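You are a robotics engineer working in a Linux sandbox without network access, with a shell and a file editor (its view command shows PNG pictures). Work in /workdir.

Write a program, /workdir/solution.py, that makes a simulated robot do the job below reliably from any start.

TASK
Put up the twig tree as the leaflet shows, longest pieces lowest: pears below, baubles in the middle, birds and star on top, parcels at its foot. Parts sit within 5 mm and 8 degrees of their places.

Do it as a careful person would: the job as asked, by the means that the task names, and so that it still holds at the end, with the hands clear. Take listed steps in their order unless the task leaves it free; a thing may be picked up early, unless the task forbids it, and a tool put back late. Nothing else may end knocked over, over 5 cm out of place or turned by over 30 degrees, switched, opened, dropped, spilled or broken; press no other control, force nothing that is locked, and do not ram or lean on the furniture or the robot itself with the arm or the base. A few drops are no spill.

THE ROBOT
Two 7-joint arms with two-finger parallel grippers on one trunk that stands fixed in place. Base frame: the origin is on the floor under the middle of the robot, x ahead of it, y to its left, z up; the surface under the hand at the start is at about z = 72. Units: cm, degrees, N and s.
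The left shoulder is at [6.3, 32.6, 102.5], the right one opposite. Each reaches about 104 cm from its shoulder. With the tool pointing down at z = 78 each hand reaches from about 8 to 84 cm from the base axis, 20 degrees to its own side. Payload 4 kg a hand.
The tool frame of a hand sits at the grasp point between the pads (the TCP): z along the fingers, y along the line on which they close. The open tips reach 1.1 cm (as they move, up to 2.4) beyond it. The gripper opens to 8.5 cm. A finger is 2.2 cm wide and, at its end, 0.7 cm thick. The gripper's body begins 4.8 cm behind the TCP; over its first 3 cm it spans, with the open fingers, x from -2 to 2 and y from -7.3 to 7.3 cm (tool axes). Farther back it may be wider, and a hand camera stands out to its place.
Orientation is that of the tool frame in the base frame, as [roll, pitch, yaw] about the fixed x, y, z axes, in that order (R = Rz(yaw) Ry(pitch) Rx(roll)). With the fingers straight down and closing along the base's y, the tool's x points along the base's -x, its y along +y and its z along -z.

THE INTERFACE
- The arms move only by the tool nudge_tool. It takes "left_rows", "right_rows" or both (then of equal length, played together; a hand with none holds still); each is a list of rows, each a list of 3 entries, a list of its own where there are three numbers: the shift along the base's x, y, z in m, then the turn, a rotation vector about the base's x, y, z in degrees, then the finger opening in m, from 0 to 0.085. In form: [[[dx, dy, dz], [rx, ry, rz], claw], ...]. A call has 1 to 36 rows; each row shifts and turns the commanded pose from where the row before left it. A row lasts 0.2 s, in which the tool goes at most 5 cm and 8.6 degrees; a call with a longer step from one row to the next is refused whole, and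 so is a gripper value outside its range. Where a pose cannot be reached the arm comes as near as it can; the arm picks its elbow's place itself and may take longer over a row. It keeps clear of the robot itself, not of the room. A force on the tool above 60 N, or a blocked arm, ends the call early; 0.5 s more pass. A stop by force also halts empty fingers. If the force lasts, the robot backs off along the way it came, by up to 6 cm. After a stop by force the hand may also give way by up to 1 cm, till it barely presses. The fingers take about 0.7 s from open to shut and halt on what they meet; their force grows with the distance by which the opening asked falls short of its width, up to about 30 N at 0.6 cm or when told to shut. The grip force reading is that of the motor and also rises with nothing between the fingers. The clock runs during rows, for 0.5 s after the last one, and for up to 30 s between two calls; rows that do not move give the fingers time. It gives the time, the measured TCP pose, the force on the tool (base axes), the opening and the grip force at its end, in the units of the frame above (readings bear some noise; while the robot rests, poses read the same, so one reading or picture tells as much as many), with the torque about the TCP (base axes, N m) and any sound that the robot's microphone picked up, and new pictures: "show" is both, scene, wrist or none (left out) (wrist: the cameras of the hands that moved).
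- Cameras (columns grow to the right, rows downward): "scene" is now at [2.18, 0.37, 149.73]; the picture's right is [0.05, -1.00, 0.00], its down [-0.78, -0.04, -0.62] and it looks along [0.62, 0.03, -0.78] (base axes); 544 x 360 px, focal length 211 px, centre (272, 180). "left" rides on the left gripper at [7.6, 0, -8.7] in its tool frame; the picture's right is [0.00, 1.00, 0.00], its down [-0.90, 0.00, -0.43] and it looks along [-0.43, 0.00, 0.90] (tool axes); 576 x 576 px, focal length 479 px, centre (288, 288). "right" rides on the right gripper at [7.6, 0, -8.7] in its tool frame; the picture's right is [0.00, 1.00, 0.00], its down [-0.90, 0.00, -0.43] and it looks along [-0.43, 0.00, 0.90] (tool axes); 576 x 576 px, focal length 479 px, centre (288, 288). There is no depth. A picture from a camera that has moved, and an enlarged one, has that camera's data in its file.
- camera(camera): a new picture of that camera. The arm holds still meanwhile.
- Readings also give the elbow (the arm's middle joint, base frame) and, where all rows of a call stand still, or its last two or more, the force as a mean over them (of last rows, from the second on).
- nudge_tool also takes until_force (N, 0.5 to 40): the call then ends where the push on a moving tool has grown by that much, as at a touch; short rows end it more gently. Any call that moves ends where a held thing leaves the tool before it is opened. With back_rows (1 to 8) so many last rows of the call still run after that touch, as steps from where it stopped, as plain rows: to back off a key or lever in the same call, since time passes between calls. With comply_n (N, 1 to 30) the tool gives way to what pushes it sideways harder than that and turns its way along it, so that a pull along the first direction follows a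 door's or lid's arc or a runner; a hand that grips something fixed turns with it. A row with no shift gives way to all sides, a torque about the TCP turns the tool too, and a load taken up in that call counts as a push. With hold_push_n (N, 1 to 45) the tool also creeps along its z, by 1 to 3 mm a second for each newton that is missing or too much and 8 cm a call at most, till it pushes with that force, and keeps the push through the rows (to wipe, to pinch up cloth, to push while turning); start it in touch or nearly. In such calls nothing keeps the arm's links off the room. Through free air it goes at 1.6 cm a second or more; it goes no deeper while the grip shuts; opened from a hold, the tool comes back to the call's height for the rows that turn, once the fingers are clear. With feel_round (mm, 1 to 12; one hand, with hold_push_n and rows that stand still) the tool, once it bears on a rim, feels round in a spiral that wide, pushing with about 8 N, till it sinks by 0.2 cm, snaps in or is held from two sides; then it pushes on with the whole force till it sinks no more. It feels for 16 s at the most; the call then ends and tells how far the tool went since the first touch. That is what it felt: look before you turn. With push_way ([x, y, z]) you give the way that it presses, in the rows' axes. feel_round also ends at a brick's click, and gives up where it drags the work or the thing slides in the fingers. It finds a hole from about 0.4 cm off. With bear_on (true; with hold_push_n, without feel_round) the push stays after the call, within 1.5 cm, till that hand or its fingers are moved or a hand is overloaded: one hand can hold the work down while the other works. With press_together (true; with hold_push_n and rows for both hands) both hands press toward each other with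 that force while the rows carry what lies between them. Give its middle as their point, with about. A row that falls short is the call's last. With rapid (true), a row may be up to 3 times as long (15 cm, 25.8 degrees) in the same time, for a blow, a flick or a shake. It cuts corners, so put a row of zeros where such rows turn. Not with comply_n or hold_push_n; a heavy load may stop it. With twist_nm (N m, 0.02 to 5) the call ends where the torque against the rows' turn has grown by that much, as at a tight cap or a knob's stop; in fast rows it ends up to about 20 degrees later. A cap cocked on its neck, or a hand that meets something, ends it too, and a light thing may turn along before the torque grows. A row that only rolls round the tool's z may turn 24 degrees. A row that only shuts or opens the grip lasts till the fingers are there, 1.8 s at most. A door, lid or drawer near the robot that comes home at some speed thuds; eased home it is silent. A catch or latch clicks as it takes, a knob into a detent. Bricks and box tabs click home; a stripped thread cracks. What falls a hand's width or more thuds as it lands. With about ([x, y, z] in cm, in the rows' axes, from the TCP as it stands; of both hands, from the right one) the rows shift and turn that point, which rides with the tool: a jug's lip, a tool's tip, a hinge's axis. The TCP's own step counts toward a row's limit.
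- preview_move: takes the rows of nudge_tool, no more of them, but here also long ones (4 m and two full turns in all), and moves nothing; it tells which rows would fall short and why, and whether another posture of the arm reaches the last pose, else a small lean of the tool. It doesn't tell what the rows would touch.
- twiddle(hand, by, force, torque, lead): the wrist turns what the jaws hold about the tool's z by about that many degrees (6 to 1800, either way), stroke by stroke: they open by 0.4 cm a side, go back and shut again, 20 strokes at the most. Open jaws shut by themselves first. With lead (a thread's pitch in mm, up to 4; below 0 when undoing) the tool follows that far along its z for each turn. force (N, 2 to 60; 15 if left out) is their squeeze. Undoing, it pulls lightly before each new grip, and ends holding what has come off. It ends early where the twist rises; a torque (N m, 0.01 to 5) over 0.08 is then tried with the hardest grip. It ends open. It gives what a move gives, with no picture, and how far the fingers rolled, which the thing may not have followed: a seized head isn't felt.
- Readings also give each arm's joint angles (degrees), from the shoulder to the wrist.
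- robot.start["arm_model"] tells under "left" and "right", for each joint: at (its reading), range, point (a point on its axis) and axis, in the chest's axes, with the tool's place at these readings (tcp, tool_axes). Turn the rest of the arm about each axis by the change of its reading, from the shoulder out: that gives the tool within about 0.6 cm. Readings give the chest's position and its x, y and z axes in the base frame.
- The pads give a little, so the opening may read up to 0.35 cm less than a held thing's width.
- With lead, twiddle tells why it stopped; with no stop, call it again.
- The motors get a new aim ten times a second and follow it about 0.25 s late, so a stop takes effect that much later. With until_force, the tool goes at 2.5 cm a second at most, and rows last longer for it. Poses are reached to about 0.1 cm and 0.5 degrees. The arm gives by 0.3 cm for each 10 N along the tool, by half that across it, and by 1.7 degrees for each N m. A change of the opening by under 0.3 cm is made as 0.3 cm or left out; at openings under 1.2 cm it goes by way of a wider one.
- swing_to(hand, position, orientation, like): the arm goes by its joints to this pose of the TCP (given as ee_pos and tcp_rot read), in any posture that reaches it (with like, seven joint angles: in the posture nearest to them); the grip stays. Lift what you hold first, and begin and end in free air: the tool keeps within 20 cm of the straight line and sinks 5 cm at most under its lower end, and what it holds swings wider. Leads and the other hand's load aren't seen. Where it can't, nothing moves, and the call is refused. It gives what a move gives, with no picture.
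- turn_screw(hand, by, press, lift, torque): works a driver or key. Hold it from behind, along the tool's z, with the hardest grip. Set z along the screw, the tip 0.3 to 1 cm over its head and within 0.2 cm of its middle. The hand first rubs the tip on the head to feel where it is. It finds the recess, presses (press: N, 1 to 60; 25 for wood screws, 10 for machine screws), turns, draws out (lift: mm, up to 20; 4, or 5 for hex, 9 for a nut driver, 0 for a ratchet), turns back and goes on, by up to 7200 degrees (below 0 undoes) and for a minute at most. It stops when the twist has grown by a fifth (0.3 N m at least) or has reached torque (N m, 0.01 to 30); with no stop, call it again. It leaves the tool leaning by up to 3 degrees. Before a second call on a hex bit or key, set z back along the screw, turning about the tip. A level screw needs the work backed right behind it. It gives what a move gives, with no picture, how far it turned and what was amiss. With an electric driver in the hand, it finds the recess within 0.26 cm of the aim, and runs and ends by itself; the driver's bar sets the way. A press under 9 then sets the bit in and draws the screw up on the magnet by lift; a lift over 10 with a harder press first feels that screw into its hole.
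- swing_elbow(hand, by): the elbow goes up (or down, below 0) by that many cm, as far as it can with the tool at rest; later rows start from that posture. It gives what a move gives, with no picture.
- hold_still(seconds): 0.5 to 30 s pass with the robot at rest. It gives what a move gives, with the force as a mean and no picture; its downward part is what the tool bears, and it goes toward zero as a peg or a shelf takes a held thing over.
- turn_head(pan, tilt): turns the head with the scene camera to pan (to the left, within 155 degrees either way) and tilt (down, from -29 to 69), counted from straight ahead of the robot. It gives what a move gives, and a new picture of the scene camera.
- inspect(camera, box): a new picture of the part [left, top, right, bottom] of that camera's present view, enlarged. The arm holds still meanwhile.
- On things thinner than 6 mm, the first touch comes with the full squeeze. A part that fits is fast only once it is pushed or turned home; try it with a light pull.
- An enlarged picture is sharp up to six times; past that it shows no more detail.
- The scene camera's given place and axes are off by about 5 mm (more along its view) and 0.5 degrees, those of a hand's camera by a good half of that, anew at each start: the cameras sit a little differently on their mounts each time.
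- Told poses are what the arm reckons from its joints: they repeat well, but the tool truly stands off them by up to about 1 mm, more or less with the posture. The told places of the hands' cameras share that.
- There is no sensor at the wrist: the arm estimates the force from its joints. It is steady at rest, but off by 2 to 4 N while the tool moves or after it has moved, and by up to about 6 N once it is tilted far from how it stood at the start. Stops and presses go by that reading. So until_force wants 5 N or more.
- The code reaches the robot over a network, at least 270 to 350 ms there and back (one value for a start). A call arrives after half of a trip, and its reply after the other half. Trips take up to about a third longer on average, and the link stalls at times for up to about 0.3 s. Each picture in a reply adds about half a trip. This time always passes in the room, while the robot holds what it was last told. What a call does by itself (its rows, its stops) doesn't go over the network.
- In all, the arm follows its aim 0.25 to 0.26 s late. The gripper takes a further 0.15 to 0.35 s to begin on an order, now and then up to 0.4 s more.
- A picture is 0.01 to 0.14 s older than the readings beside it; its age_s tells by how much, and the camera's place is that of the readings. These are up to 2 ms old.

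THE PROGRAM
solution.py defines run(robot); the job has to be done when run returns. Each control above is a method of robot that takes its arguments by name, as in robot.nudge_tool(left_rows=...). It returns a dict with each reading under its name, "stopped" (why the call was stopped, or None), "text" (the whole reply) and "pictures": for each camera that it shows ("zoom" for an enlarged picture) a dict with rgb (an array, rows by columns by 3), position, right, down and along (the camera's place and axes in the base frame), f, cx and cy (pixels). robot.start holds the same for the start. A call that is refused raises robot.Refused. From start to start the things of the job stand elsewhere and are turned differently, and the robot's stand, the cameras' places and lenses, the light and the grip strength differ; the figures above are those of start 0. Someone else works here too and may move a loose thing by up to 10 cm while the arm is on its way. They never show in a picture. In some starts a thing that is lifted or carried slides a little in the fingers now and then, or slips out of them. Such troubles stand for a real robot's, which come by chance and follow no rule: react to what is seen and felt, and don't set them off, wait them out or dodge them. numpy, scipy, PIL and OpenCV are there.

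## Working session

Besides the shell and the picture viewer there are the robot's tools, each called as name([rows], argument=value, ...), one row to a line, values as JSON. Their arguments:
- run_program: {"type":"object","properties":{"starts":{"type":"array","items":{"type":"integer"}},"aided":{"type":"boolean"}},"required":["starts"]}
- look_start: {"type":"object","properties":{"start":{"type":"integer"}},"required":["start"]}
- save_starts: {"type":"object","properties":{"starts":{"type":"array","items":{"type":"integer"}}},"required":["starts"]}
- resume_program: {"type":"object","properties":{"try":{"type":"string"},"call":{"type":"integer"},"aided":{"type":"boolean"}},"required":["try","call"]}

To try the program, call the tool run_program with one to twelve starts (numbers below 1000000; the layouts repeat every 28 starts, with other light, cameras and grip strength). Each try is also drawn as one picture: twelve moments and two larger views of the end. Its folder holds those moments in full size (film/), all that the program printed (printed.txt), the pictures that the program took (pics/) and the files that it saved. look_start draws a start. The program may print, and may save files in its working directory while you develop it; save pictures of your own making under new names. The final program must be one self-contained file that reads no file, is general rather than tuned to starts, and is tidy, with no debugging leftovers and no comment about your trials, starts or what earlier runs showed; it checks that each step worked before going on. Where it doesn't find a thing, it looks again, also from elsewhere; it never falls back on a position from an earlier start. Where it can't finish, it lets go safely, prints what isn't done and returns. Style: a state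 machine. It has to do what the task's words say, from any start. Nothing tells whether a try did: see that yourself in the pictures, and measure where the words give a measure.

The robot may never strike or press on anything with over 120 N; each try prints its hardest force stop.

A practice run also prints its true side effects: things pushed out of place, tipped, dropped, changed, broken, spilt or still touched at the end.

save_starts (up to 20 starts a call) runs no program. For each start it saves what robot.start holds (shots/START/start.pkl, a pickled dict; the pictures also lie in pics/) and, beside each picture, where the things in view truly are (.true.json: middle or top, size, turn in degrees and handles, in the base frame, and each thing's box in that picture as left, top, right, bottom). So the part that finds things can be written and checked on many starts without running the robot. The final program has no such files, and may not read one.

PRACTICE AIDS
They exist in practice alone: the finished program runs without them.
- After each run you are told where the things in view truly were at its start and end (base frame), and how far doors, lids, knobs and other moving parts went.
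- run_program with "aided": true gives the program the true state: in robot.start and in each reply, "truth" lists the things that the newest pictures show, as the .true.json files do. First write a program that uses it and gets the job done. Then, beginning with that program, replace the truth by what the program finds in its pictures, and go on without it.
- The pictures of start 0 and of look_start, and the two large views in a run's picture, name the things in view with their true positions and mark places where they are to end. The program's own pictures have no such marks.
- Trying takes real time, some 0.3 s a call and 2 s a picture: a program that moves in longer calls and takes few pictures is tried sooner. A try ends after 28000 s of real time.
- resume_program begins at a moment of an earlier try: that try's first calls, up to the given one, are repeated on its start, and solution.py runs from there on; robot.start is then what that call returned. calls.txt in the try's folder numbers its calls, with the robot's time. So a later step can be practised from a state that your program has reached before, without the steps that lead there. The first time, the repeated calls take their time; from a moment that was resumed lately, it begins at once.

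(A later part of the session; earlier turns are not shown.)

```bash
cd /workdir && cat src/h_plan.py
```

```text
# ---------------------------------------------------------------------------
# Choosing holds, meeting places, viewpoints and free spots. Costs are in no unit; inf means "not possible".
# ---------------------------------------------------------------------------

STANDOFF, LIFT, BASE_RADIUS = 7.0, 4.5, 8.2


def ranked(costs, surcharge, limit=6000):
    """Yields (cost, index), the cheapest first. The slow surcharge is worked out only where it may matter."""
    waiting = []
    for k in np.argsort(costs)[:min(limit, np.isfinite(costs).sum())]:
        while waiting and waiting[0][0] <= costs[k]:
            yield heapq.heappop(waiting)
        total = costs[k] + surcharge(k)
        if np.isfinite(total):
            heapq.heappush(waiting, (total, k))
    yield from sorted(waiting)


def shortfall(room, least, plenty, weight):
    """The cost of having less than plenty of room."""
    return np.where(room < least, np.inf, weight * np.maximum(plenty - room, 0) / (plenty - least))


def poise(arm, tools):
    """The cost of the arm's posture at these poses and a little way back from them."""
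    ease = np.minimum(arm.ease(tools), arm.ease(backed(tools, STANDOFF)))
    tilt = np.degrees(np.arccos(np.clip(-tools[..., 2, 2], -1, 1)))
    across = arm.side * backed(tools, WRIST_TO_TCP / 2)[..., 1, 3]
    return shortfall(ease, 1, 18, 2.0) + (tilt / 50) ** 2 + shortfall(across, -42, -12, 1.5)


def arm_crowding(arm, tools, clutter):
    return shortfall(min(clutter.arm_room(arm.spine(tool)) for tool in tools), 1.5, 4, 1.0)


class Berths:
    """How an arm can have its hand on a thing in a given place, by each of some holds."""

    def __init__(self, arm, kind, place, holds, clutter, dislike):
        self.arm, self.kind, self.place, self.holds, self.clutter, self._best = arm, kind, place, holds, clutter, {}
        self.tools = place @ kind.twins @ np.array([hold.tool for hold in holds])[:, None]
        self.costs = np.zeros(self.tools.shape[:2])
        sizes = np.array([(hold.width, hold.gape) for hold in holds])
        spots = (place @ kind.twins @ np.array([(*hold.spot, 1) for hold in holds])[:, None, :, None])[..., :3, 0]
        for size in np.unique(sizes, axis=0):
            group = (sizes == size).all(1)
            self.tools[group] = lifted_clear(self.tools[group], *size, TABLE + 0.15)
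            self.costs[group] = shortfall(cover(self.tools[group], spots[group], size[0]), 0.12, 0.6, 2.0)
        possible = np.isfinite(self.costs)
        self.costs[possible] += poise(arm, self.tools[possible]) + dislike(arm, self.tools[possible])
        self.bounds = self.costs.min(1)

    def crowding(self, tool, hold):
        cost, hand = 0.0, gripper(hold.gape)
        for passed, weight in ((tool, 0.8), (backed(tool, 1), 1.0), (backed(tool, 3), 0.5),
                               (shifted(tool, LIFT / 2 * EZ), 0.5), (shifted(tool, LIFT * EZ), 0.5),
                               (backed(tool, STANDOFF), 0.5)):
            cost += shortfall(self.clutter.room(hand, passed, table=False), 0.12, 0.8, weight)
            if np.isinf(cost):
                return cost
        return cost + arm_crowding(self.arm, [tool, backed(tool, STANDOFF)], self.clutter)

    def best(self, k):
        """The least cost for a hold, and the hold as it then is in the place's frame."""
        if k not in self._best:
            options = ranked(self.costs[k], lambda twin: self.crowding(self.tools[k, twin], self.holds[k]))
            cost, twin = next(options, (np.inf, 0))
            hold = self.holds[k].seen_from(self.kind.twins[twin])
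            self._best[k] = cost, hold._replace(tool=inv(self.place) @ self.tools[k, twin])
        return self._best[k]


def good_holds(*berths):
    """Yields (cost, index) of the holds that serve at all of these berths, the best first."""
    def surcharge(k):
        extra = 0.0
        for berth in berths:
            extra += berth.best(k)[0] - berth.bounds[k] if np.isfinite(extra) else 0
        return extra

    return ranked(sum(berth.bounds for berth in berths) + [hold.cost for hold in berths[0].holds], surcharge)


class Pick(NamedTuple):
    cost: float
    arm: Arm = None
    thing: Thing = None
    hold: Hold = None


class Exchange(NamedTuple):
    """A hand-over: the holds of the giver and of the taker, and the thing's pose as they meet."""

    cost: float
    given: Hold = None
    taken: Hold = None
    place: np.ndarray = None


NO_PICK = Pick(np.inf)


def cheapest(options):
    return min(options, key=lambda option: option.cost, default=NO_PICK)


def off_line(points, a, b):
    """How far these points lie from the stretch between a and b, seen from above."""
    points, a, b = points[..., :2], a[:2], b[:2]
    along = np.clip((points - a) @ (b - a) / max((b - a) @ (b - a), 1e-9), 0, 1)
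    return np.linalg.norm(points - a - along[..., None] * (b - a), axis=-1)


class Planner:
    """Weighs the ways to do things in a scene. It dislikes the hand poses that have led to trouble."""

    def __init__(self, scene, arms):
        self.scene, self.arms, self.failed = scene, arms, []

    def dislike(self, arm, tools):
        cost = np.zeros(tools.shape[:-2])
        for failed_arm, tool in self.failed:
            if failed_arm is arm:
                near = np.linalg.norm(tools[..., :3, 3] - tool[:3, 3], axis=-1) < 8
                cost += 1.5 * near * ((tools[..., :3, :3] * tool[:3, :3]).sum((-1, -2)) > 2.8)
        return cost

    def berths(self, arm, kind, place, holds, clutter):
        return Berths(arm, kind, place, holds, clutter, self.dislike)

    def picks(self, arm, thing, holds, clutter, *further):
        """Yields the ways to pick a thing up by holds that also serve at the further berths."""
        start = self.berths(arm, thing.kind, thing.pose, holds, clutter)
        for cost, k in good_holds(start, *further):
            yield Pick(cost, arm, thing, start.best(k)[1])

    def best_pick(self, thing, holds, clutter):
        return cheapest(next(self.picks(arm, thing, holds, clutter), NO_PICK) for arm in self.arms if holds)

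    def any_pick(self, thing, more=(), without=()):
        """The best way to pick a thing up, were `more` clouds there and the things `without` gone."""
        return self.best_pick(thing, self.scene.holds_for(thing), self.scene.clutter([thing, *without], more))

    def hemming(self, part):
        """The loose things near a part, the nearest first, that have to go before it can be picked up."""
        apart = {thing: cdist(thing.cloud[0], part.cloud[0]).min() for thing in self.scene.loose if thing is not part}
        near = sorted((thing for thing in apart if apart[thing] < 9), key=apart.get)
        groups = (near[:k + 1] for k in range(len(near)))
        return next((group for group in groups if np.isfinite(self.any_pick(part, without=group).cost)), [])

    def makeshift_pick(self, thing):
        """For a thing in a tight spot: the best of many holds that differ a little from the usual ones from above."""
        ups = [(hold, thing.pose[2, :3] @ hold.tool[:3, :3]) for hold in self.scene.holds_for(thing)]
        usual = [hold for hold, up in ups if up[2] < -0.4 and abs(up[1]) < 0.5]
        rng = np.random.default_rng(len(self.failed))
        holds = [hold.varied(rng) for hold in itertools.islice(itertools.cycle(usual), 15000)]
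        return self.best_pick(thing, holds, self.scene.clutter())

    def pick_for(self, thing, step, more=()):
        """The best way to pick a thing up for a step: to seat it with the same hand, or else to hand it over."""
        kind, clutter = thing.kind, self.scene.clutter([thing], more)
        seats = {arm: self.berths(arm, kind, step.place, kind.firm_holds, clutter) for arm in self.arms}
        options = [next(self.picks(arm, thing, kind.firm_holds, clutter, seats[arm]), NO_PICK) for arm in self.arms]
        for arm in self.arms:
            if cheapest(options).cost > 5:
                picks = itertools.islice(self.picks(arm, thing, self.scene.holds_for(thing), clutter), 60)
                found = self.exchange(arm, kind, [pick.hold._replace(cost=pick.cost) for pick in picks],
                                      seats[arm.other], clutter)
                options.append(Pick(found.cost + 1, arm, thing, found.given))
        return cheapest(options)

    def berth(self, arm, place):
        """The cost of bringing what the arm holds to a place, and its hold as it then is in that place's frame."""
        return self.berths(arm, arm.load.kind, place, [arm.hold], self.scene.clutter()).best(0)

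    def handing(self, arm, step):
        """The best way to hand what the arm holds to the other, for a step."""
        clutter = self.scene.clutter()
        seat = self.berths(arm.other, step.kind, step.place, step.kind.firm_holds, clutter)
        return self.exchange(arm, step.kind, [arm.hold._replace(cost=0)], seat, clutter)

    def exchange(self, giver, kind, givens, seat, clutter):
        """The best hand-over from one of the given holds to one that serves at the seat."""
        @functools.cache
        def giving_hand(k):
            return Clutter([(apply(givens[k].tool, gripper(givens[k].width + 0.6).skin(0.6)), 0.0)], free=True)

        def closeness(index):
            k, taken = pairs[index]
            rooms = (giving_hand(k).room(gripper(taken.gape), backed(taken.tool, by)) for by in (0, 2, 4))
            return shortfall(min(rooms), 0.2, 0.8, 1.5)

        takens = [seat.holds[k].seen_from(twin)._replace(cost=cost)
                  for cost, k in itertools.islice(good_holds(seat), 80 if givens else 0) for twin in kind.twins]
        pairs = [(k, taken) for k, given in enumerate(givens) for taken in takens
                 if given.tool[:3, 2] @ taken.tool[:3, 2] < 0.45]
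        costs = np.array([givens[k].cost + taken.cost for k, taken in pairs])
        options = [Exchange(np.inf)]
        for cost, index in itertools.islice(ranked(costs, closeness, 500), 10):
            given, taken = givens[pairs[index][0]], pairs[index][1]
            extra, place = self.meeting(giver, given, taken, clutter)
            options.append(Exchange(cost + extra / 2, given, taken, place))
            if extra < 3:
                break
        return cheapest(options)

    def meeting(self, giver, given, taken, clutter):
        """The cost and the pose of the best place for a thing between two hands with these holds."""
        def crowding(k):
            spines = [arm.spine(tools[k]) for arm, tools, _ in hands]
            cost = shortfall(cdist(*spines).min(), 16, 22, 1.0)
            for arm, tools, hold in hands:
                passed = [tools[k], backed(tools[k], STANDOFF)]
                cost += arm_crowding(arm, passed, clutter)
                cost += shortfall(min(clutter.room(gripper(hold.gape), tool) for tool in passed), 2.9, 3, 0)
            return cost

        spots = np.random.default_rng(0).uniform((36, -25, 86), (58, 25, 104), (6000, 3))
        giving = np.tile(np.eye(4), (len(spots), 1, 1))
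        giving[:, :3, :3], giving[:, :3, 3] = all_turns(len(spots)), spots
        giving = giving[giving[:, 1, 2] * giver.side < 0]
        hands = [(giver, giving, given), (giver.other, giving @ inv(given.tool) @ taken.tool, taken)]
        costs = sum(poise(arm, tools) + self.dislike(arm, tools) for arm, tools, _ in hands)
        costs += 0.04 * (giving[:, 2, 3] - 86) + shortfall(hands[1][1][:, 1, 2] * giver.side, 0, 0.3, 0.5)
        cost, k = next(ranked(costs, crowding, 200), (np.inf, 0))
        return cost, giving[k] @ inv(given.tool)

    def viewpoints(self, arm, points, eyes, costs):
        """Yields the tool's poses that show these points, above the fingers, from one of the eyes; the best first."""
        def surcharge(k):
            cost = shortfall(clutter.room(gripper(arm.width), tools[k]), 2.0, 3.0, 1.0)
            cost += arm_crowding(arm, [tools[k]], clutter)
            if np.isinf(cost):
                return cost
            return cost + shortfall(1 - hidden_from(cameras[k, :3, 3], points, solids).mean(), 0.3, 1.0, 4.0)

        clutter = self.scene.clutter(more=arm.other.clouds())
        solids = self.scene.solids() + arm.other.masks()
        rolls = np.array([yawed(roll) @ pose(rot=turn(EX * -8)) for roll in range(0, 360, 30)])
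        cameras = np.array([pose(eye, frame(points.mean(0) - eye, EZ + 0.01 * EX)) for eye in eyes])
        cameras = (cameras[:, None] @ rolls).reshape(-1, 4, 4)
        tools = cameras @ inv(CAMERA)
        costs = np.repeat(costs, len(rolls)) + shortfall(arm.ease(tools), 6, 25, 1.5) + self.dislike(arm, tools)
        costs += 0.01 * np.linalg.norm(tools[:, :3, 3] - arm.tool[:3, 3], axis=1)
        costs += 0.15 * (3 - (tools[:, :3, :3] * arm.tool[:3, :3]).sum((1, 2)))
        return (tools[k] for _, k in ranked(costs, surcharge, 500))

    def in_the_way(self, site):
        """The things that the base would run into on its way to a site."""
        start = self.scene.base.pose[:3, 3]
        found = []
        for thing in self.scene.things:
            points = thing.cloud[0]
            passed, now = off_line(points, start, site), off_line(points, start, start)
            if thing not in self.scene.tree and ((passed < BASE_RADIUS + 1) & (passed < now - 0.1)).any():
                found.append(thing)
        return found

    def site(self, stuck):
        """Where to build: within easy reach of both arms, and with little to clear away. `stuck` parts must stay."""
        def clearing(k):
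            things = self.in_the_way(sites[k])
            if any(thing.kind.flat or thing in stuck for thing in things):
                return np.inf
            near = [thing for thing in self.scene.things if thing not in things + self.scene.tree
                    and off_line(thing.cloud[0], sites[k], sites[k]).min() < BASE_RADIUS + 3]
            return len(things) + 0.4 * len(near)

        moves = np.array([(x, y, 0) for x in range(-26, 1, 2) for y in range(-16, 17, 2)], float)
        sites = self.scene.base.pose[:3, 3] + moves
        reach = np.max([np.linalg.norm(sites[:, :2] - arm.shoulder[:2], axis=1) for arm in self.arms], axis=0)
        costs = 0.45 * np.maximum(reach - 62, 0) + moves.any(1) + 0.03 * np.linalg.norm(moves, axis=1)
        costs[moves.any(1) & (sites[:, 0] < 44)] = np.inf
        return sites[next(ranked(costs, clearing))[1]]

    def haul(self, site):
        """The best hold to draw the base to a site by. Far out, the arm bears its weight only with the hand slanted."""
        base, clutter = self.scene.base, self.scene.clutter(self.scene.tree)
        options = []
        for arm in self.arms:
            wrists = [apply(base.pose @ hold.tool, (0, 0, -WRIST_TO_TCP)) for hold in BASE.holds]
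            strains = np.maximum(np.linalg.norm(wrists - arm.shoulder, axis=1) - 52, 0) / 6
            holds = [hold._replace(cost=hold.cost + strain) for hold, strain in zip(BASE.holds, strains)]
            way = [self.berths(arm, BASE, shifted(base.pose, share * (site - base.pose[:3, 3])), holds, clutter)
                   for share in (0.33, 0.67, 1.0)]
            options.append(next(self.picks(arm, base, holds, clutter, *way), NO_PICK))
        return cheapest(options)

    def free_spots(self, arm, site):
        """Yields free spots on the table for what the arm holds, well apart; the handiest first."""
        scene, radius = self.scene, arm.load.kind.shape.radius
        spots = np.array([(x, y, TABLE) for x in range(34, 69, 2) for y in range(-50, 51, 2)], float)
        others = np.vstack([thing.cloud[0][::3, :2] for thing in scene.things])
        free = np.minimum(cdist(spots[:, :2], others).min(1), table_margin(scene.table, spots) - 4) - radius
        aside = off_line(spots, scene.base.pose[:3, 3], site) - BASE_RADIUS - radius
        costs = shortfall(free, 1.5, 5, 2.0) + shortfall(aside, 3, 10, 1.5)
        costs += shortfall(spots[:, 1] * arm.side, -30, 10, 1.3)
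        costs += 0.08 * np.abs(spots[:, 0] - 46) + 0.01 * np.linalg.norm(spots - arm.load.centre, axis=1)
        while np.isfinite(costs.min()):
            spot = spots[costs.argmin()]
            yield spot
            costs[np.linalg.norm(spots - spot, axis=1) < 12] = np.inf

    def resting_place(self, arm, site):
        """The hold and the place on the table for what the arm holds: a steady one from where it will be easy to use,
        or else one with the hand straight down."""
        def laid(rest, spot):
            place = shifted(rest, -apply(rest, kind.shape.centre))
            return shifted(place, spot + (0.03 - apply(place, kind.shape.points)[:, 2].min()) * EZ)

        def later_cost(place):
            return min((self.pick_for(Thing(kind, place), step, to_come).cost for step in steps), default=0)

        kind = arm.load.kind
        steps = [step for step in self.scene.steps if step.kind is kind and not step.part]
        to_come = self.scene.clouds_to_come(steps[0].stage - 1) if steps else []
        for rests in (kind.rests + [arm.load.pose] * (not arm.load.upright), [pose(rot=DOWN) @ inv(arm.hold.tool)]):
            best = (np.inf, None, None)
            for spot in itertools.islice(self.free_spots(arm, site), 4):
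                places = [laid(yawed(yaw) @ rest, spot) for rest in rests for yaw in range(0, 360, 30)]
                options = sorted((self.berth(arm, place) + (place,) for place in places), key=lambda option: option[0])
                for cost, hold, place in options[:14]:
                    if np.isfinite(cost) and best[0] > 4:
                        total = cost / 3 + min(later_cost(place), 50)
                        best = (total, hold, place) if total < best[0] else best
                if best[0] < 9:
                    break
            if best[1]:
                return best[1:]
        raise Trouble(f"there is no free place for the {kind.name}")
```

```bash
cd /workdir && cat src/i_work.py
```

```text
# ---------------------------------------------------------------------------
# What the two arms can do: move about, look, take, hand over, seat and put down.
# ---------------------------------------------------------------------------

GUARD = 12.0


class Astray(Trouble):
    """A thing is not where it was thought to be."""

    def __init__(self, thing):
        super().__init__(f"the {thing.kind.name} is not where it was")
        self.thing = thing


def must(stopped):
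    if stopped:
        raise Trouble(f"a move was stopped: {stopped}")


class Worker:
    """The two arms at work in the scene."""

    def __init__(self, robot):
        self.arms = left, right = [Arm(robot, "left"), Arm(robot, "right")]
        left.other, right.other = right, left
        self.scene = Scene()
        self.planner = Planner(self.scene, self.arms)
        self.aim = None

    # Moving.

    def route(self, arm, goal, then=(), tries=None):
        """A way to the goal, if the other arm leaves the hand room there and at the pose that follows."""
        other = Clutter(arm.other.clouds(), free=True)
        if min(other.hand_room(arm, tool) for tool in [goal, *then[:1]]) < 1.5:
            return None
        return Router(arm, goal, self.scene.clutter(more=arm.other.clouds())).route(then, tries)

    def drive(self, arm, route):
        """Goes along a route, with a rest at each corner. The elbow is swung where a leg asks for it."""
        path = []
        for posture, leg in route:
            if path and (posture is not None or not leg):
                must(arm.play(path))
                DEV.log("drive", arm.name, len(path), gap(arm.tool, path[-1]), arm.joints, round(arm.swivel(arm.joints)))  #D
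                off, askew = gap(arm.tool, path[-1])
                if off > 0.8 or askew > 3:
                    raise Trouble(f"the {arm.name} arm fell short of its aim")
                path = []
            if posture is not None:
                arm.set_elbow(posture)
            path += path[-1:] + leg

    def travel(self, arm, goal, then=(), make_way=True):
        """Takes the hand to a pose. If there is no way, the other arm and then this one go home first."""
        self.aim = arm, goal
        for parked in [None] + [arm.other] * make_way + [arm]:
            if parked:
                self.park(parked)
            route = self.route(arm, goal, then, tries=22 if make_way and not parked else None)
            if route:
                return self.drive(arm, route)
        raise Trouble(f"the {arm.name} arm finds no way")

    def park(self, arm):
        """Takes the arm to its home, in its usual posture."""
        if gap(arm.tool, arm.home)[0] < 1 and abs(arm.swivel(arm.joints) - SWIVEL) < 20:
            return
        route = self.route(arm, arm.home)
        if route:
            return self.drive(arm, route)
        DEV.log("swing home", arm.name)  #D
        above = shifted(arm.tool, max(106 - arm.tool[2, 3], 0) * EZ + 0.4 * (arm.home - arm.tool)[:3, 3] * [1, 1, 0])
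        route = self.route(arm, above)
        if route:
            self.drive(arm, route)
        arm.swing(shifted(arm.home, 8 * EZ))
        must(arm.slide(arm.home, 4))

    def back_off(self, arm):
        """Draws the hand back or up, whichever is clearer."""
        def room(way):
            return round(min(clutter.hand_room(arm, tool) for tool in glide(arm.tool, way, 1.2)), 1)

        clutter = self.scene.clutter(more=arm.other.clouds())
        ways = [shifted(arm.tool, LIFT * EZ), backed(arm.tool, LIFT)][::1 if arm.load else -1]
        arm.slide(max(ways, key=room), 1.0, until_force=25)

    # Looking.

    def view_from(self, arm, points, distances, azimuths, elevations, across=(0, 0, 0)):
        """Takes the hand's camera to where it sees these points, from one of these sides (the first are preferred),
        looking across a direction if it can. Tells whether it got there."""
        sides = list(itertools.product(distances, azimuths, elevations))
        eyes = [points.mean(0) + distance * bearing(azimuth, elevation) for distance, azimuth, elevation in sides]
        costs = [0.05 * abs(distance - distances[0]) + 0.04 * abs(elevation - elevations[0])
                 + 2 * (bearing(azimuth, elevation) @ across) ** 2 for distance, azimuth, elevation in sides]
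        for tool in itertools.islice(self.planner.viewpoints(arm, points, eyes, costs), 0, 40, 3):
            route = self.route(arm, tool, tries=22)
            if route:
                self.aim = arm, tool
                self.drive(arm, route)
                return True
        return False

    def views_around(self, centre, distance=28, elevations=(65, 50, 80, 35)):
        """Pictures of a place from four sides, by the empty hands that get there."""
        views, points = [], centre + np.vstack([square(3, 0), square(7, 0)])
        for side in (135, 45, -45, -135):
            azimuths = side + np.arange(-30, 31, 15)
            for arm in sorted(self.arms, key=lambda arm: -arm.side * (centre[1] + 0.15 * side)):
                if not arm.load and self.view_from(arm, points, (distance, distance + 7), azimuths, elevations):
                    views.append(arm.picture())
                    break
        return views

    def survey_views(self, round_):
        """Pictures of the whole table, each round from other places."""
        views, nudge = [], np.array([(0, 0, 0), (5, -7, -3), (-3, 5, 2)][round_ % 3])
        for arm in self.arms:
            self.park(arm.other)
            for k, x in enumerate((36, 48, 60, 70)):
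                for y in (46, 28, 10)[::-1 if k % 2 else 1]:
                    lean = turn(EY * -(15 if x + nudge[0] > 62 else 0))
                    stations = (pose(nudge * [1, arm.side, 1] + (x, y * arm.side, z), lean @ DOWN) for z in (100, 107))
                    clutter = self.scene.clutter()
                    routes = (self.route(arm, s, tries=12) for s in stations if clutter.hand_room(arm, s) > 2)
                    route = next(filter(None, routes), None)
                    if route:
                        self.drive(arm, route)
                        views.append(arm.picture())
        return views

    def confirm(self, thing, views, slack=None):
        """Fits a resting thing anew. Tells whether it is there, or None if the views show too little of it."""
        slack = slack or ((0.4, 0.4, 0.06, 0.3, 0.3, 8) if thing.upright else (0.4, 0.4, 0.08, 4, 4, 8))
        body = Body(*thing.solid, best_views(views, *thing.solid, 4), slack)
        locate([body], self.scene.solids([thing]))
        if body.seen < GLIMPSE:
            return None
        if body.score > CONFIRMED:
            thing.pose = thing.kind.like(body.pose, thing.pose)
        return body.score > CONFIRMED

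    def take_stock(self, views, low, high, top=82, least=LIKELY):
        """Checks what is known to lie in a part of the table against new pictures, and looks there for the rest."""
        scene = self.scene
        low, high = np.maximum(low, scene.table[0]), np.minimum(high, scene.table[1])
        for thing in [scene.base] * bool(scene.base) + [t for t in scene.things if t.kind in RACKS] + scene.loose:
            if table_margin((low, high), thing.centre) > 0 and self.confirm(thing, views) is False:
                self.find_again(thing, views, low - 10 * thing.kind.flat, high + 10 * thing.kind.flat)
        for wanted, bottom, top in (([BASE] + RACKS, 73, 77.5), ([LEAFLET], 73, 80), (PARTS, 72.15, top)):
            wanted = self.missing(wanted)
            if wanted:
                found = search(views, (*low, bottom), (*high, top), scene.table, wanted, scene.things)
                DEV.log("found", [(t.kind.name, round(t.merit, 2), t.pose[:3, 3]) for t in found], "of", len(wanted))  #D
                scene.add([thing for thing in found if thing.merit > least])

    def find_again(self, thing, views, low, high):
        """Forgets a part that is gone from its place; the base or a rack is followed to its new place."""
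        scene = self.scene
        if not thing.kind.flat:
            return scene.things.remove(thing)
        riders = scene.tree if thing is scene.base else [thing]
        known = [other for other in scene.things if other.kind.flat and other not in riders]
        for found in search(views, (*low, 73), (*high, 77.5), scene.table, [thing.kind], known):
            motion = found.pose @ inv(thing.pose)
            for rider in riders:
                rider.pose = motion @ rider.pose

    def missing(self, kinds):
        kinds = list(kinds)
        for thing in self.scene.things + [arm.load for arm in self.arms if arm.load]:
            if thing.kind in kinds:
                kinds.remove(thing.kind)
        return kinds

    def base_views(self, arm, base):
        """Pictures of the base from the robot's side of it, in ways that differ widely."""
        self.park(arm.other)
        points, views = apply(base.pose, ring(7, 2, 6)), []
        for swing, elevation in ((-65, 40), (-30, 72), (0, 38), (45, 52), (0, 84)):
            azimuths = 180 + arm.side * swing + np.array([0, -12, 12])
            if self.view_from(arm, points, (27, 33), azimuths, np.minimum(elevation + np.array([0, 8, -6, 16]), 88)):
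                views.append(arm.picture())
        return views

    def calibrate(self, views):
        """Finds the table and the base in these views, and adjusts both hands so that they see the base alike."""
        table = table_outline(views)
        base = next(iter(search(views, (*table[0], 73), (*table[1], 77.5), table, [BASE], [])), None)
        if not base:
            raise Trouble("the base is not to be seen")
        places = [arm.sight_base(base, self.base_views(arm, base)) for arm in self.arms]
        if gap(*places)[0] > 0.8:
            raise Trouble("the base has moved")
        middle = np.r_[np.mean(places, axis=0)[:2, 3], TABLE]
        for arm, place in zip(self.arms, places):
            arm.offset = middle - place[:3, 3]
            arm.tool = shifted(arm.tool, arm.offset)
        DEV.log("offsets", [arm.offset for arm in self.arms], [yaw_of(p) for p in places])  #D
        for view in views:
            view.pose = view.hand.corrected(view.told)
        base.pose = yawed(yaw_of(places[0]), middle)
        self.scene.table = table
        self.scene.add([base])

    def held_body(self, arm, views):
        """What the arm holds, ready to be fitted: the pads fix it across, but it may slide and turn along them."""
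        if not arm.holds_on():
            raise Trouble(f"the {arm.load.kind.name} has slipped out")
        across, askew = (0.04, 0.6) if arm.hold.flush else (0.08, 5.0)
        return Body(arm.load.kind.shape, arm.tool @ inv(arm.hold.squared()), views,
                    (0.25, across, 0.25, askew, 6, askew), arm.tool[:3, :3], arm.hold.spot)

    @staticmethod
    def bearer_body(step, views):
        """The part that a step's part goes on, ready to be fitted. The joints below it leave it some play."""
        bearer, joint = step.parent.part, step.offset[:3, 3]
        slack = (0.25, 0.25, 0.1, 0.4, 0.4, 2) if bearer.kind is BASE else (0.3, 0.3, 0.15, 1, 1, 3)
        return Body(bearer.kind.shape, levelled(bearer.pose, joint), views, slack, pivot=joint)

    def measure(self, arm, views, step=None):
        """Finds how a part sits in the arm's hand and, for a step, where its place is. Tells whether it is seen."""
        bodies = [self.held_body(arm, views)] + ([self.bearer_body(step, views)] if step else [])
        locate(bodies, self.scene.solids([step and step.parent.part]), [view for view in views if view.hand is not arm])
        if step and bodies[1].score > DOUBTFUL:
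            step.parent.part.pose = bodies[1].pose
        elif step and bodies[1].seen > 2 * GLIMPSE:
            raise Astray(step.parent.part)
        if bodies[0].score > DOUBTFUL:
            arm.hold = arm.hold.found_at(inv(arm.load.kind.like(bodies[0].pose, bodies[0].first)) @ arm.tool)
        return bodies[0].score > DOUBTFUL

    # Handling.

    @staticmethod
    def close_in(arm, grasp):
        """Brings the open fingers in along their length."""
        near = backed(grasp, 4)
        must(arm.play(glide(arm.tool, near, 1) + glide(near, grasp, 0.5), until_force=GUARD))

    @staticmethod
    def close_on(arm, thing, hold):
        """Shuts the fingers, and checks by their opening that they have the thing."""
        arm.grip(0)
        DEV.log("grip", arm.name, thing.kind.name, hold.width, arm.width, arm.force)  #D
        if not max(hold.width - 0.5, 0.2) < arm.width < hold.width + 0.5:
            arm.grip(hold.gape)
            raise Trouble(f"the fingers missed the {thing.kind.name}")
        arm.load, arm.hold = thing, hold

    def let_go(self, arm, back=STANDOFF):
        """Opens the fingers and draws them back."""
        arm.grip(arm.hold.gape)
        arm.load = None
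        must(arm.slide(backed(arm.tool, back), 1.5))

    def take(self, pick):
        """Looks at a thing from near by and grips it. Does nothing, and tells so, if it lies otherwise than planned."""
        _, arm, thing, hold = pick
        planned = thing.pose @ hold.tool
        arm.opening = hold.gape
        self.travel(arm, backed(planned, STANDOFF), [planned, shifted(planned, LIFT * EZ)])
        if not self.confirm(thing, [arm.picture(thing.centre, thing.kind.shape.radius + 2)]):
            raise Astray(thing)
        grasp = lifted_clear(thing.pose @ hold.tool, hold.width, hold.gape, TABLE + 0.12)
        if gap(grasp, planned)[0] > 0.5 or gap(grasp, planned)[1] > 6:
            return False
        self.close_in(arm, grasp)
        self.close_on(arm, thing, hold.found_at(inv(thing.pose) @ grasp))
        return True

    def lift(self, arm):
        self.scene.things.remove(arm.load)
        first = shifted(arm.tool, 2 * EZ)
        must(arm.play(glide(arm.tool, first, 0.5) + glide(first, shifted(arm.tool, LIFT * EZ), 1.3)))

    def draw_base(self, arm, site):
        """Takes most of the weight off the held base, draws it to the site and lets go."""
        base, start = self.scene.base, arm.tool
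        end = shifted(start, (site - base.pose[:3, 3]) * [1, 1, 0])
        up, over = shifted(start, 0.7 * EZ), shifted(end, 0.7 * EZ)
        arm.play(glide(start, up, 0.3) + glide(up, over, 0.8) + glide(over, end, 0.3) + [end] * 2)
        self.scene.move_tree(pose((arm.tool - start)[:3, 3] * [1, 1, 0]))
        self.let_go(arm, STANDOFF + 3)
        if not self.confirm(base, [arm.picture()], (0.6, 0.6, 0.06, 0.2, 0.2, 8)):
            raise Astray(base)

    def hand_over(self, giver, exchange):
        taker, thing, taken = giver.other, giver.load, exchange.taken
        shape, meeting = thing.kind.shape, exchange.place @ giver.hold.tool
        self.travel(giver, meeting, [backed(meeting, STANDOFF)])
        self.measure(giver, [giver.picture()])
        taker.opening = taken.gape
        planned = giver.load_pose @ taken.tool
        self.travel(taker, backed(planned, STANDOFF), make_way=False)
        views = [taker.picture(apply(giver.load_pose, shape.centre), shape.radius + 1.5), giver.picture()]
        body = Body(shape, giver.load_pose, views, (0.25, 0.25, 0.25, 5, 5, 5), pivot=giver.hold.spot)
        locate([body], self.scene.solids(), views[1:])
        if body.score < DOUBTFUL or not giver.holds_on():
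            raise Trouble(f"the {thing.kind.name} is not held as it should be")
        place = thing.kind.like(body.pose, body.first)
        giver.hold = giver.hold.found_at(inv(place) @ views[1].pose @ inv(CAMERA @ giver.mount))
        grasp = place @ taken.tool
        giving_hand = Clutter([(apply(place @ giver.hold.tool, gripper(giver.width).skin(0.6)), 0.0)], free=True)
        if min(giving_hand.room(gripper(taken.gape), backed(grasp, by)) for by in (0, 2, 4)) < 0.1:
            raise Trouble(f"the {thing.kind.name} has moved too close to the fingers that hold it")
        self.close_in(taker, grasp)
        self.close_on(taker, thing, taken)
        self.let_go(giver)

    def watch(self, arm, step):
        """Takes the other hand to where it sees the joint from the side. Tells whether it could."""
        joint = apply(step.place, (0, 0, 0.3))
        points = np.vstack([joint + ring(1.0, 0.3, 6), joint + ring(1.0, step.depth + 0.6, 6)])
        own_sight = unit(joint - (arm.tool @ CAMERA)[:3, 3])
        return self.view_from(arm.other, points, (26, 32, 21), range(0, 360, 15), (18, 28, 38, 48), own_sight)

    @staticmethod
    def joint_views(arm, step, watched):
        middle = apply(step.place, step.kind.shape.centre * [0.6, 0, 0.5])
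        return [arm.picture()] + ([arm.other.picture(middle, 0.6 * step.kind.shape.radius + 2.5)] if watched else [])

    def seat(self, arm, step):
        """Lines the held part up over its place by sight, pushes it home and lets go. Returns views of the result."""
        def over(height):
            return shifted(step.place @ arm.hold.tool, height * EZ)

        def off_by(height):
            return gap(arm.load_pose, shifted(step.place, height * EZ))

        part, hover, misses = arm.load, step.depth + 0.6, 0
        self.travel(arm, over(LIFT), [over(0)])
        self.measure(arm, [arm.picture()], step)
        must(arm.slide(over(hover), 0.5, until_force=GUARD))
        watched = self.watch(arm, step)
        for _ in range(8):
            if not self.measure(arm, self.joint_views(arm, step, watched), step):
                raise Trouble(f"the {part.kind.name} is not held as it should be")
            off, askew = off_by(hover)
            DEV.log("hover", show(inv(shifted(step.place, hover * EZ)) @ arm.load_pose))  #D
            if self.scene.clutter().room(gripper(arm.hold.gape), over(0), table=False) < -0.05:
                raise Trouble(f"the {part.kind.name} has slid so that the fingers would not fit in")
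            if off < 0.25 and askew < 2.5:
                home = self.push_home(arm, step, feel=misses > 0)
                if home and self.measure(arm, self.joint_views(arm, step, watched), step) and off_by(0)[0] < 0.25:
                    break
                misses += 1
                must(arm.slide(shifted(arm.tool, (over(hover) - arm.tool)[2, 3] * EZ), 0.4))
            must(arm.slide(over(hover), 0.5))
        else:
            raise Trouble(f"the {part.kind.name} does not go in")
        part.pose, part.upright = arm.load_pose, True
        self.scene.things.append(part)
        self.let_go(arm, 5)
        return self.joint_views(arm, step, watched)

    @staticmethod
    def push_home(arm, step, feel):
        """Lowers the held part into its joint; on the rim it may feel round for the hole. Tells whether it went in."""
        seat = step.place @ arm.hold.tool
        start = shifted(seat, (step.depth + 0.4) * EZ)
        stopped = arm.play([start] * 2 + glide(start, shifted(seat, -0.08 * EZ), 0.2), until_force=8)
        DEV.log("push", stopped, show(inv(step.place) @ arm.load_pose), arm.force)  #D
        if stopped and feel and step.kind not in ORNAMENTS and arm.tool[2, 3] - seat[2, 3] > 0.15:
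            arm.play([arm.tool] * 2, hold_push_n=8, feel_round=4, push_way=[0, 0, -1])
            DEV.log("feel", show(inv(step.place) @ arm.load_pose), arm.force, DEV.reply["text"][:300])  #D
        return arm.tool[2, 3] - seat[2, 3] < 0.2

    def sits_right(self, part, step, views):
        """Fits a part, and the one that bears it, to the pictures. Tells whether it sits in its place."""
        bodies = [Body(*part.solid, views, (0.25, 0.25, 0.2, 3, 3, 3), pivot=(0, 0, 0)), self.bearer_body(step, views)]
        locate(bodies, self.scene.solids([part, step.parent.part]), views[1:])
        for thing, body in zip((part, step.parent.part), bodies):
            if body.score > DOUBTFUL:
                thing.pose = thing.kind.like(body.pose, thing.pose)
        DEV.log("SITS", part.kind.name, show(inv(step.place) @ part.kind.like(part.pose, step.place)))  #D
        return bodies[0].score > DOUBTFUL and step.takes(part.pose)

    def still_sits(self, step, views):
        """Whether a step's part is seen in its place; None if the views show too little of it."""
        step.part.pose = step.kind.like(step.place, step.part.pose)
        there = self.confirm(step.part, views, (0.25, 0.25, 0.2, 2, 2, 3))
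        DEV.log("INSPECT", step.kind.name, there, show(inv(step.place) @ step.kind.like(step.part.pose, step.place)))  #D
        return there and step.takes(step.part.pose)

    def inspect_tree(self):
        """Looks at the tree from all round, and once more from other sides if anything seems amiss.
        What no longer sits in its place is looked for, and counts as loose again."""
        scene = self.scene
        top = max(part.centre[2] for part in scene.tree) + 4
        middle = np.r_[scene.base.pose[:2, 3], (TABLE + top) / 2]
        views, doubted = [], [step for step in scene.steps[1:] if step.part]
        for distance, elevations in ((33, (35, 45, 25, 55)), (28, (60, 50, 70))):
            latest = self.views_around(middle, distance, elevations)
            views += latest
            if self.confirm(scene.base, latest, (0.3, 0.3, 0.1, 0.3, 0.3, 3)) is False:
                self.find_again(scene.base, latest, middle[:2] - 22, middle[:2] + 22)
            doubted = [step for step in doubted if self.still_sits(step, latest) is False]
            if not doubted:
                break
        for step in scene.steps[::-1]:
            step.sound = step not in doubted
            if not step.sound and not any(above.part and above.parent is step for above in scene.steps):
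                step.part = None
        self.take_stock(views, middle[:2] - 16, middle[:2] + 16, top + 2)

    def put_down(self, arm, site):
        self.measure(arm, [arm.picture()])
        hold, place = self.planner.resting_place(arm, site)
        thing, tool = arm.load, place @ hold.tool
        self.travel(arm, shifted(tool, LIFT * EZ), [tool])
        arm.slide(shifted(tool, -0.1 * EZ), 0.5, until_force=6)
        if not arm.holds_on():
            raise Trouble(f"the {thing.kind.name} has slipped out")
        thing.pose, thing.upright = place, place[2, 2] > 0.99
        self.scene.add([thing])
        self.let_go(arm)
        if not self.confirm(thing, [arm.picture(thing.centre, thing.kind.shape.radius + 2)]):
            raise Astray(thing)
```

```bash
cd /workdir && cat src/j_job.py; cat tools/dev.py; cat tools/drop.py; cat tools/build.py
```

```text
# ---------------------------------------------------------------------------
# The job, as a state machine.
# ---------------------------------------------------------------------------

State = enum.Enum("State", "PREPARE SURVEY CHOOSE MAKE_ROOM MOVE_BASE REARRANGE PICK_UP CARRY HAND_OVER SEAT "
                           "VERIFY PUT_DOWN RECOVER LOOK_AGAIN INSPECT FINISH DONE")
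MOST_TROUBLES, MOST_STATES, MOST_SURVEYS, MOST_SHIFTS = 40, 700, 5, 8
AWKWARD = 8.5


class Job:
    """Each state is a method that does its part and returns the next state. Trouble leads to RECOVER."""

    def __init__(self, robot):
        self.worker = Worker(robot)
        self.scene, self.planner, self.arms = self.worker.scene, self.worker.planner, self.worker.arms
        self.site = self.pick = self.step = self.exchange = self.trouble = self.suspect = None
        self.placed, self.views = None, []
        self.room_made = self.inspected = False
        self.stuck, self.unsure = [], []
        self.troubles = self.surveys = self.hauls = self.fumbles = 0
        self.shifts = collections.Counter()

    def run(self):
        state = State.PREPARE
        for count in itertools.count():
            if state is State.DONE:
                return
            if self.troubles > MOST_TROUBLES or count > MOST_STATES:
                state = State.FINISH
            DEV.log("==", state.name, self.step.kind.name if self.step else "")  #D
            try:
                state = getattr(self, state.name.lower())()
            except (Trouble, ValueError, LookupError) as trouble:
                DEV.log("!! TROUBLE", trouble, "" if isinstance(trouble, Trouble) else traceback.format_exc())  #D
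                self.troubles += 1
                self.trouble, state = trouble, State.DONE if state is State.FINISH else State.RECOVER

    @property
    def holder(self):
        return next((arm for arm in self.arms if arm.load), None)

    def prepare(self):
        """Takes the hands aside, where each camera has a look at its fingers."""
        for arm in self.arms:
            arm.swing(pose((40, 42 * arm.side, 100), DOWN))
        for arm in self.arms:
            arm.look_at_fingers()
        return State.SURVEY

    def survey(self):
        """Looks over the whole table."""
        if self.surveys >= MOST_SURVEYS:
            return State.FINISH
        self.surveys += 1
        views = self.worker.survey_views(self.surveys - 1)
        if not self.scene.base:
            self.worker.calibrate(views)
        self.worker.take_stock(views, *self.scene.table, least=PLAUSIBLE)
        self.unsure = [part for part in self.scene.loose if part.merit < SURE]
        return State.CHOOSE

    def choose(self):
        """Picks the next step of the leaflet and the part for it."""
        scene = self.scene
        if self.holder:
            return State.CARRY
        if not all(arm.fingers for arm in self.arms):
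            return State.PREPARE
        if self.unsure:
            self.suspect = self.unsure.pop().centre
            return State.LOOK_AGAIN
        if not self.room_made:
            incomplete = self.surveys == 1 and self.worker.missing(PARTS + RACKS + [LEAFLET])
            return State.SURVEY if incomplete or not scene.base else State.MAKE_ROOM
        scene.claim()
        steps = scene.open_steps()
        if not steps:
            return State.FINISH if self.inspected else State.INSPECT
        options = [(self.planner.pick_for(part, step), step)
                   for step in steps for part in scene.loose if part.kind is step.kind]
        if not options:
            return State.SURVEY
        self.pick, self.step = min(options, key=lambda option: option[0].cost)
        DEV.log("options", [round(float(o[0].cost), 1) for o in options])  #D
        return State.PICK_UP if self.pick.cost < AWKWARD else State.REARRANGE

    def rearrange(self):
        """The next part lies badly: moves it, or what hems it in, to a better place."""
        scene, planner = self.scene, self.planner
        parts = [part for part in scene.loose if part.kind in [step.kind for step in scene.open_steps()]]
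        movable = [part for part in parts if self.shifts[part.kind] < MOST_SHIFTS]
        pick = cheapest(map(planner.any_pick, movable))
        if np.isfinite(self.pick.cost) and (np.isinf(pick.cost) or self.pick.thing in self.shifts):
            return State.PICK_UP
        if np.isinf(pick.cost):
            near = [thing for part in parts for thing in planner.hemming(part) if not self.shifts[thing]]
            pick = cheapest(map(planner.any_pick, near))
        if np.isinf(pick.cost):
            pick = cheapest(map(planner.makeshift_pick, movable))
        if np.isinf(pick.cost):
            self.suspect = parts[0].centre
            raise Trouble(f"the {parts[0].kind.name} cannot be gripped where it lies")
        return self.shift(pick)

    def shift(self, pick):
        self.pick, self.step = pick, None
        return State.PICK_UP

    def make_room(self):
        """Clears the way for the base to a site within easy reach, and takes away what the tree would shut in."""
        scene, planner = self.scene, self.planner
        self.site = planner.site(self.stuck) if self.hauls < 3 else scene.base.pose[:3, 3]
        DEV.log("site", self.site, scene.base.pose[:3, 3])  #D
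        if np.linalg.norm(self.site - scene.base.pose[:3, 3]) > 1:
            in_the_way = planner.in_the_way(self.site)
            if not in_the_way:
                return State.MOVE_BASE
            pick = cheapest(planner.any_pick(part) for part in in_the_way if self.shifts[part] < 2)
            if np.isfinite(pick.cost):
                return self.shift(pick)
            self.stuck += in_the_way
            return State.MAKE_ROOM
        for part in scene.loose:
            to_come = scene.clouds_to_come(max(step.stage for step in scene.steps if step.kind is part.kind))
            later = planner.any_pick(part, to_come).cost
            if later > 3 and self.shifts[part] < 2:
                pick = planner.any_pick(part)
                if pick.cost < later - 2:
                    return self.shift(pick)
        self.room_made = True
        return State.CHOOSE

    def move_base(self):
        pick = self.planner.haul(self.site)
        self.hauls += 1
        DEV.log("haul", pick.cost, pick.arm and pick.arm.name)  #D
        if np.isfinite(pick.cost) and self.worker.take(pick):
            self.worker.draw_base(pick.arm, self.site)
        return State.CHOOSE

    def pick_up(self):
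        DEV.log("pick", self.pick.thing.kind.name, self.pick.thing.pose[:3, 3], round(float(self.pick.cost), 1), self.pick.arm.name, self.pick.hold.width, self.pick.hold.gape, (self.pick.thing.pose @ self.pick.hold.tool)[:3, 2])  #D
        if not self.worker.take(self.pick):
            return State.CHOOSE
        self.worker.lift(self.pick.arm)
        self.fumbles = 0
        return State.CARRY

    def carry(self):
        """Decides where the held part goes: to its place, to the other hand, or back onto the table."""
        arm = self.holder
        if not self.step or self.fumbles > 3 or self.step not in self.scene.open_steps():
            return State.PUT_DOWN
        cost, hold = self.planner.berth(arm, self.step.place) if arm.hold.firm else (np.inf, None)
        if np.isfinite(cost):
            arm.hold = hold
            return State.SEAT
        self.exchange = self.planner.handing(arm, self.step)
        return State.HAND_OVER if np.isfinite(self.exchange.cost) else State.PUT_DOWN

    def hand_over(self):
        self.fumbles += 1
        self.worker.hand_over(self.holder, self.exchange)
        return State.CARRY

    def seat(self):
        self.fumbles += 1
        self.placed, self.inspected = self.holder.load, False
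        self.views = self.worker.seat(self.holder, self.step)
        return State.VERIFY

    def verify(self):
        if not self.worker.sits_right(self.placed, self.step, self.views):
            raise Astray(self.placed)
        self.step.part, self.step.sound = self.placed, True
        return State.CHOOSE

    def put_down(self):
        self.shifts.update([self.holder.load, self.holder.load.kind])
        self.worker.put_down(self.holder, self.site)
        return State.CHOOSE

    def recover(self):
        """Frees the hands, and works out what has to be looked for."""
        worker, astray = self.worker, getattr(self.trouble, "thing", None)
        if astray:
            self.suspect = astray.centre
        for arm in self.arms:
            if arm.load:
                arm.grip(0)
            if arm.load and not arm.holds_on():
                self.suspect, arm.load = arm.tool[:3, 3], None
        if worker.aim:
            self.planner.failed.append(worker.aim)
            worker.back_off(worker.aim[0])
        if astray and len(self.scene.tree) > 1 and astray in self.scene.tree + [self.placed]:
            return State.INSPECT
        return State.CHOOSE if self.suspect is None else State.LOOK_AGAIN

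    def look_again(self):
        """Looks closely at a part of the table, and then at the tree if it stands near."""
        centre, self.suspect = np.r_[self.suspect[:2], TABLE + 1], None
        if self.holder:
            self.worker.park(self.holder)
        self.worker.take_stock(self.worker.views_around(centre), centre[:2] - 16, centre[:2] + 16)
        near_tree = self.scene.base and np.linalg.norm(self.scene.base.centre - centre) < 16
        return State.INSPECT if near_tree and len(self.scene.tree) > 4 else State.CHOOSE

    def inspect(self):
        self.suspect = None
        if self.holder:
            self.worker.park(self.holder)
        self.worker.inspect_tree()
        self.inspected = True
        return State.CHOOSE

    def finish(self):
        """Puts down what is still held, takes the hands away and tells what is not done."""
        for arm in self.arms:
            for _ in range(3):
                try:
                    if arm.load and arm.holds_on():
                        self.worker.put_down(arm, self.site)
                    self.worker.park(arm)
                    break
                except Trouble as trouble:
                    self.planner.failed.append(self.worker.aim)
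                    print(f"The {arm.name} arm is not yet clear: {trouble}.")
        undone = [step.kind.name for step in self.scene.steps if not (step.part and step.sound)]
        print(f"Not in place: {', '.join(undone)}." if undone else "The tree is up.")
        return State.DONE


def run(robot):
    Job(robot).run()
import pickle,time,traceback
np.set_printoptions(precision=2,suppress=True,linewidth=200)
def show(T): return np.r_[T[:3,3],turn_vector(T[:3,:3])]
class Dev:
    def __init__(s): s.out=None; s.n=0; s.clock=0; s.calls=0; s.on=True
    def log(s,*a):
        if not s.on: return
        if s.out is None: s.out=open('out.txt','w'); s.t0=time.time()
        print(f'[{s.calls} {s.clock:.0f}s r{time.time()-s.t0:.0f} c{time.process_time():.0f}]',*a,file=s.out,flush=True)
    def dump(s,rec):
        if not s.on: return
        with open('log.pkl','ab') as f: pickle.dump(rec,f)
    def view(s,v):
        v.n=s.n; s.n+=1; a=v.hand
        s.dump(('view',v.n,dict(call=s.calls,hand=a.name,told=v.told,mount=a.mount,offset=a.offset,f=v.f,centre=v.centre,tool=a.tool,width=a.width,otool=a.other.tool,owidth=a.other.width,ojoints=a.other.joints,joints=a.joints,jpg=cv2.imencode('.png',v.rgb)[1] if KEEP else None)))
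KEEP=True
DEV=Dev()
_call=Arm.call
def _logged(self,control,**kw):
    r=_call(self,control,**kw); DEV.calls+=1; DEV.clock=r.get('clock',DEV.clock); DEV.reply=r
    if r.get('stopped'): DEV.log('  stopped:',self.name,r['stopped'],self.force)
    for l in r.get('text','').split('\n'):
        if 'sound' in l.lower() or 'short' in l.lower(): DEV.log('  text:',l[:200])
    return r
Arm.call=_logged
_locate=locate
def _name(shape):
    for k in set(PARTS+RACKS+[BASE,LEAFLET]):
        if k.shape is shape: return k.name
def locate(bodies,others=(),loose=(),sweep=3.0):
    rec=dict(call=DEV.calls,bodies=[(_name(b.shape),b.first,b.sway,b.pivot,[v.n for v in b.views]) for b in bodies],others=[(_name(s),p) for s,p in others],loose=[v.n for v in loose],cams={v.n:v.pose for b in bodies for v in b.views})
    t=time.process_time(); _locate(bodies,others,loose,sweep); rec['out']=[(b.pose,b.score) for b in bodies]; rec['outcams']={v.n:v.pose for b in bodies for v in b.views}; DEV.dump(('locate',DEV.calls,rec))
    f=lambda a:'['+' '.join(f'{x:.2f}'.replace('0.','.') for x in a[:3])+' '+' '.join(f'{x:.1f}' for x in a[3:])+']'
    DEV.log('loc',f'{time.process_time()-t:.1f}s',*[f"| {_name(b.shape)} "+' '.join(f'v{v.n}:{h.mean():.2f}/{len(h)}' for v,h in b.hits.items())+' '+f(show(inv(b.first)@b.pose)) for b in bodies],*['cam'+f(show(inv(rec['cams'][v.n])@v.pose)) for v in loose[:1]])
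def run(robot):
    job=Job(robot); w=job.worker; sc=job.scene; rng=np.random.default_rng(int(robot.start['left_ee_pos'][0]*100))
    job.prepare(); job.survey()
    parts=[t for t in sc.loose if t.kind in ORNAMENTS]+[t for t in sc.loose if t.kind in PARCELS]
    queue=list(parts); done=0
    while queue and done<14:
        t=queue.pop(0)
        try:
            pick=job.planner.any_pick(t)
            if np.isinf(pick.cost): DEV.log('no pick',t.kind.name); continue
            if not w.take(pick): 
                pick=job.planner.any_pick(t)
                if not w.take(pick): continue
            arm=pick.arm; w.lift(arm); done+=1
            spots=list(itertools.islice(job.planner.free_spots(arm,sc.base.pose[:3,3]),5)); spot=min(spots,key=lambda s:abs(s[1])+2*abs(s[0]-52))
            h=rng.uniform(6,13); a=rng.uniform(0,360)
            tool=pose(spot+h*EZ,turn(bearing(a)*rng.uniform(15,35))@arm.tool[:3,:3])
            try: w.travel(arm,tool)
            except Trouble: w.travel(arm,pose(spot+h*EZ,arm.tool[:3,:3]))
            arm.grip(5); arm.load=None; w.back_off(arm)
            centre=spot+EZ
            wide=w.views_around(centre); before=list(sc.things)
            w.take_stock(wide,centre[:2]-22,centre[:2]+22)
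            new=[x for x in sc.things if x not in before and x.kind is t.kind]
            DEV.log('DROP',t.kind.name,h,spot,[(x.merit,x.upright,x.pose[:3,3],x.pose[:3,2]) for x in new])
            if not new: continue
            x=new[0]; zoomed=[]; points=x.centre+square(2,0)
            for side in (135,45,-45,-135):
                for a in sorted(w.arms,key=lambda a:-a.side*(x.centre[1]+0.15*side)):
                    if w.view_from(a,points,(24,30),side+np.arange(-30,31,15),(40,50,60)):
                        zoomed.append(a.picture(x.centre,3)); break
            DEV.dump(('drop',t.kind.name,dict(wide=[v.n for v in wide],zoomed=[v.n for v in zoomed],pose=x.pose,upright=x.upright,merit=x.merit,table=sc.table,known=[(k.kind.name,k.pose) for k in sc.things if k is not x],truth=DEV.reply.get('truth'))))
            if x.kind in ORNAMENTS and t in parts: queue.append(x)
        except Trouble as e:
            DEV.log('!! TROUBLE',e)
            for a in w.arms:
                if a.load: a.grip(5); a.load=None
            if w.aim: w.back_off(w.aim[0])
"""python3 tools/build.py [final] [extra files...] -> solution.py"""
import sys,glob,re
args=sys.argv[1:]; final='final' in args; args=[a for a in args if a!='final']
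text=''.join(open(f).read().rstrip('\n')+'\n\n\n' for f in sorted(glob.glob('/workdir/src/[a-z]_*.py')))
if final: text=''.join(l for l in text.splitlines(True) if not l.rstrip().endswith('#D'))
else: text+=open('/workdir/tools/dev.py').read()+'\n'+''.join(open(a).read()+'\n' for a in args)
text=text.rstrip('\n')+'\n'
compile(text,'solution.py','exec'); open('/workdir/solution.py','w').write(text); print(len(text.splitlines()),'lines')
```

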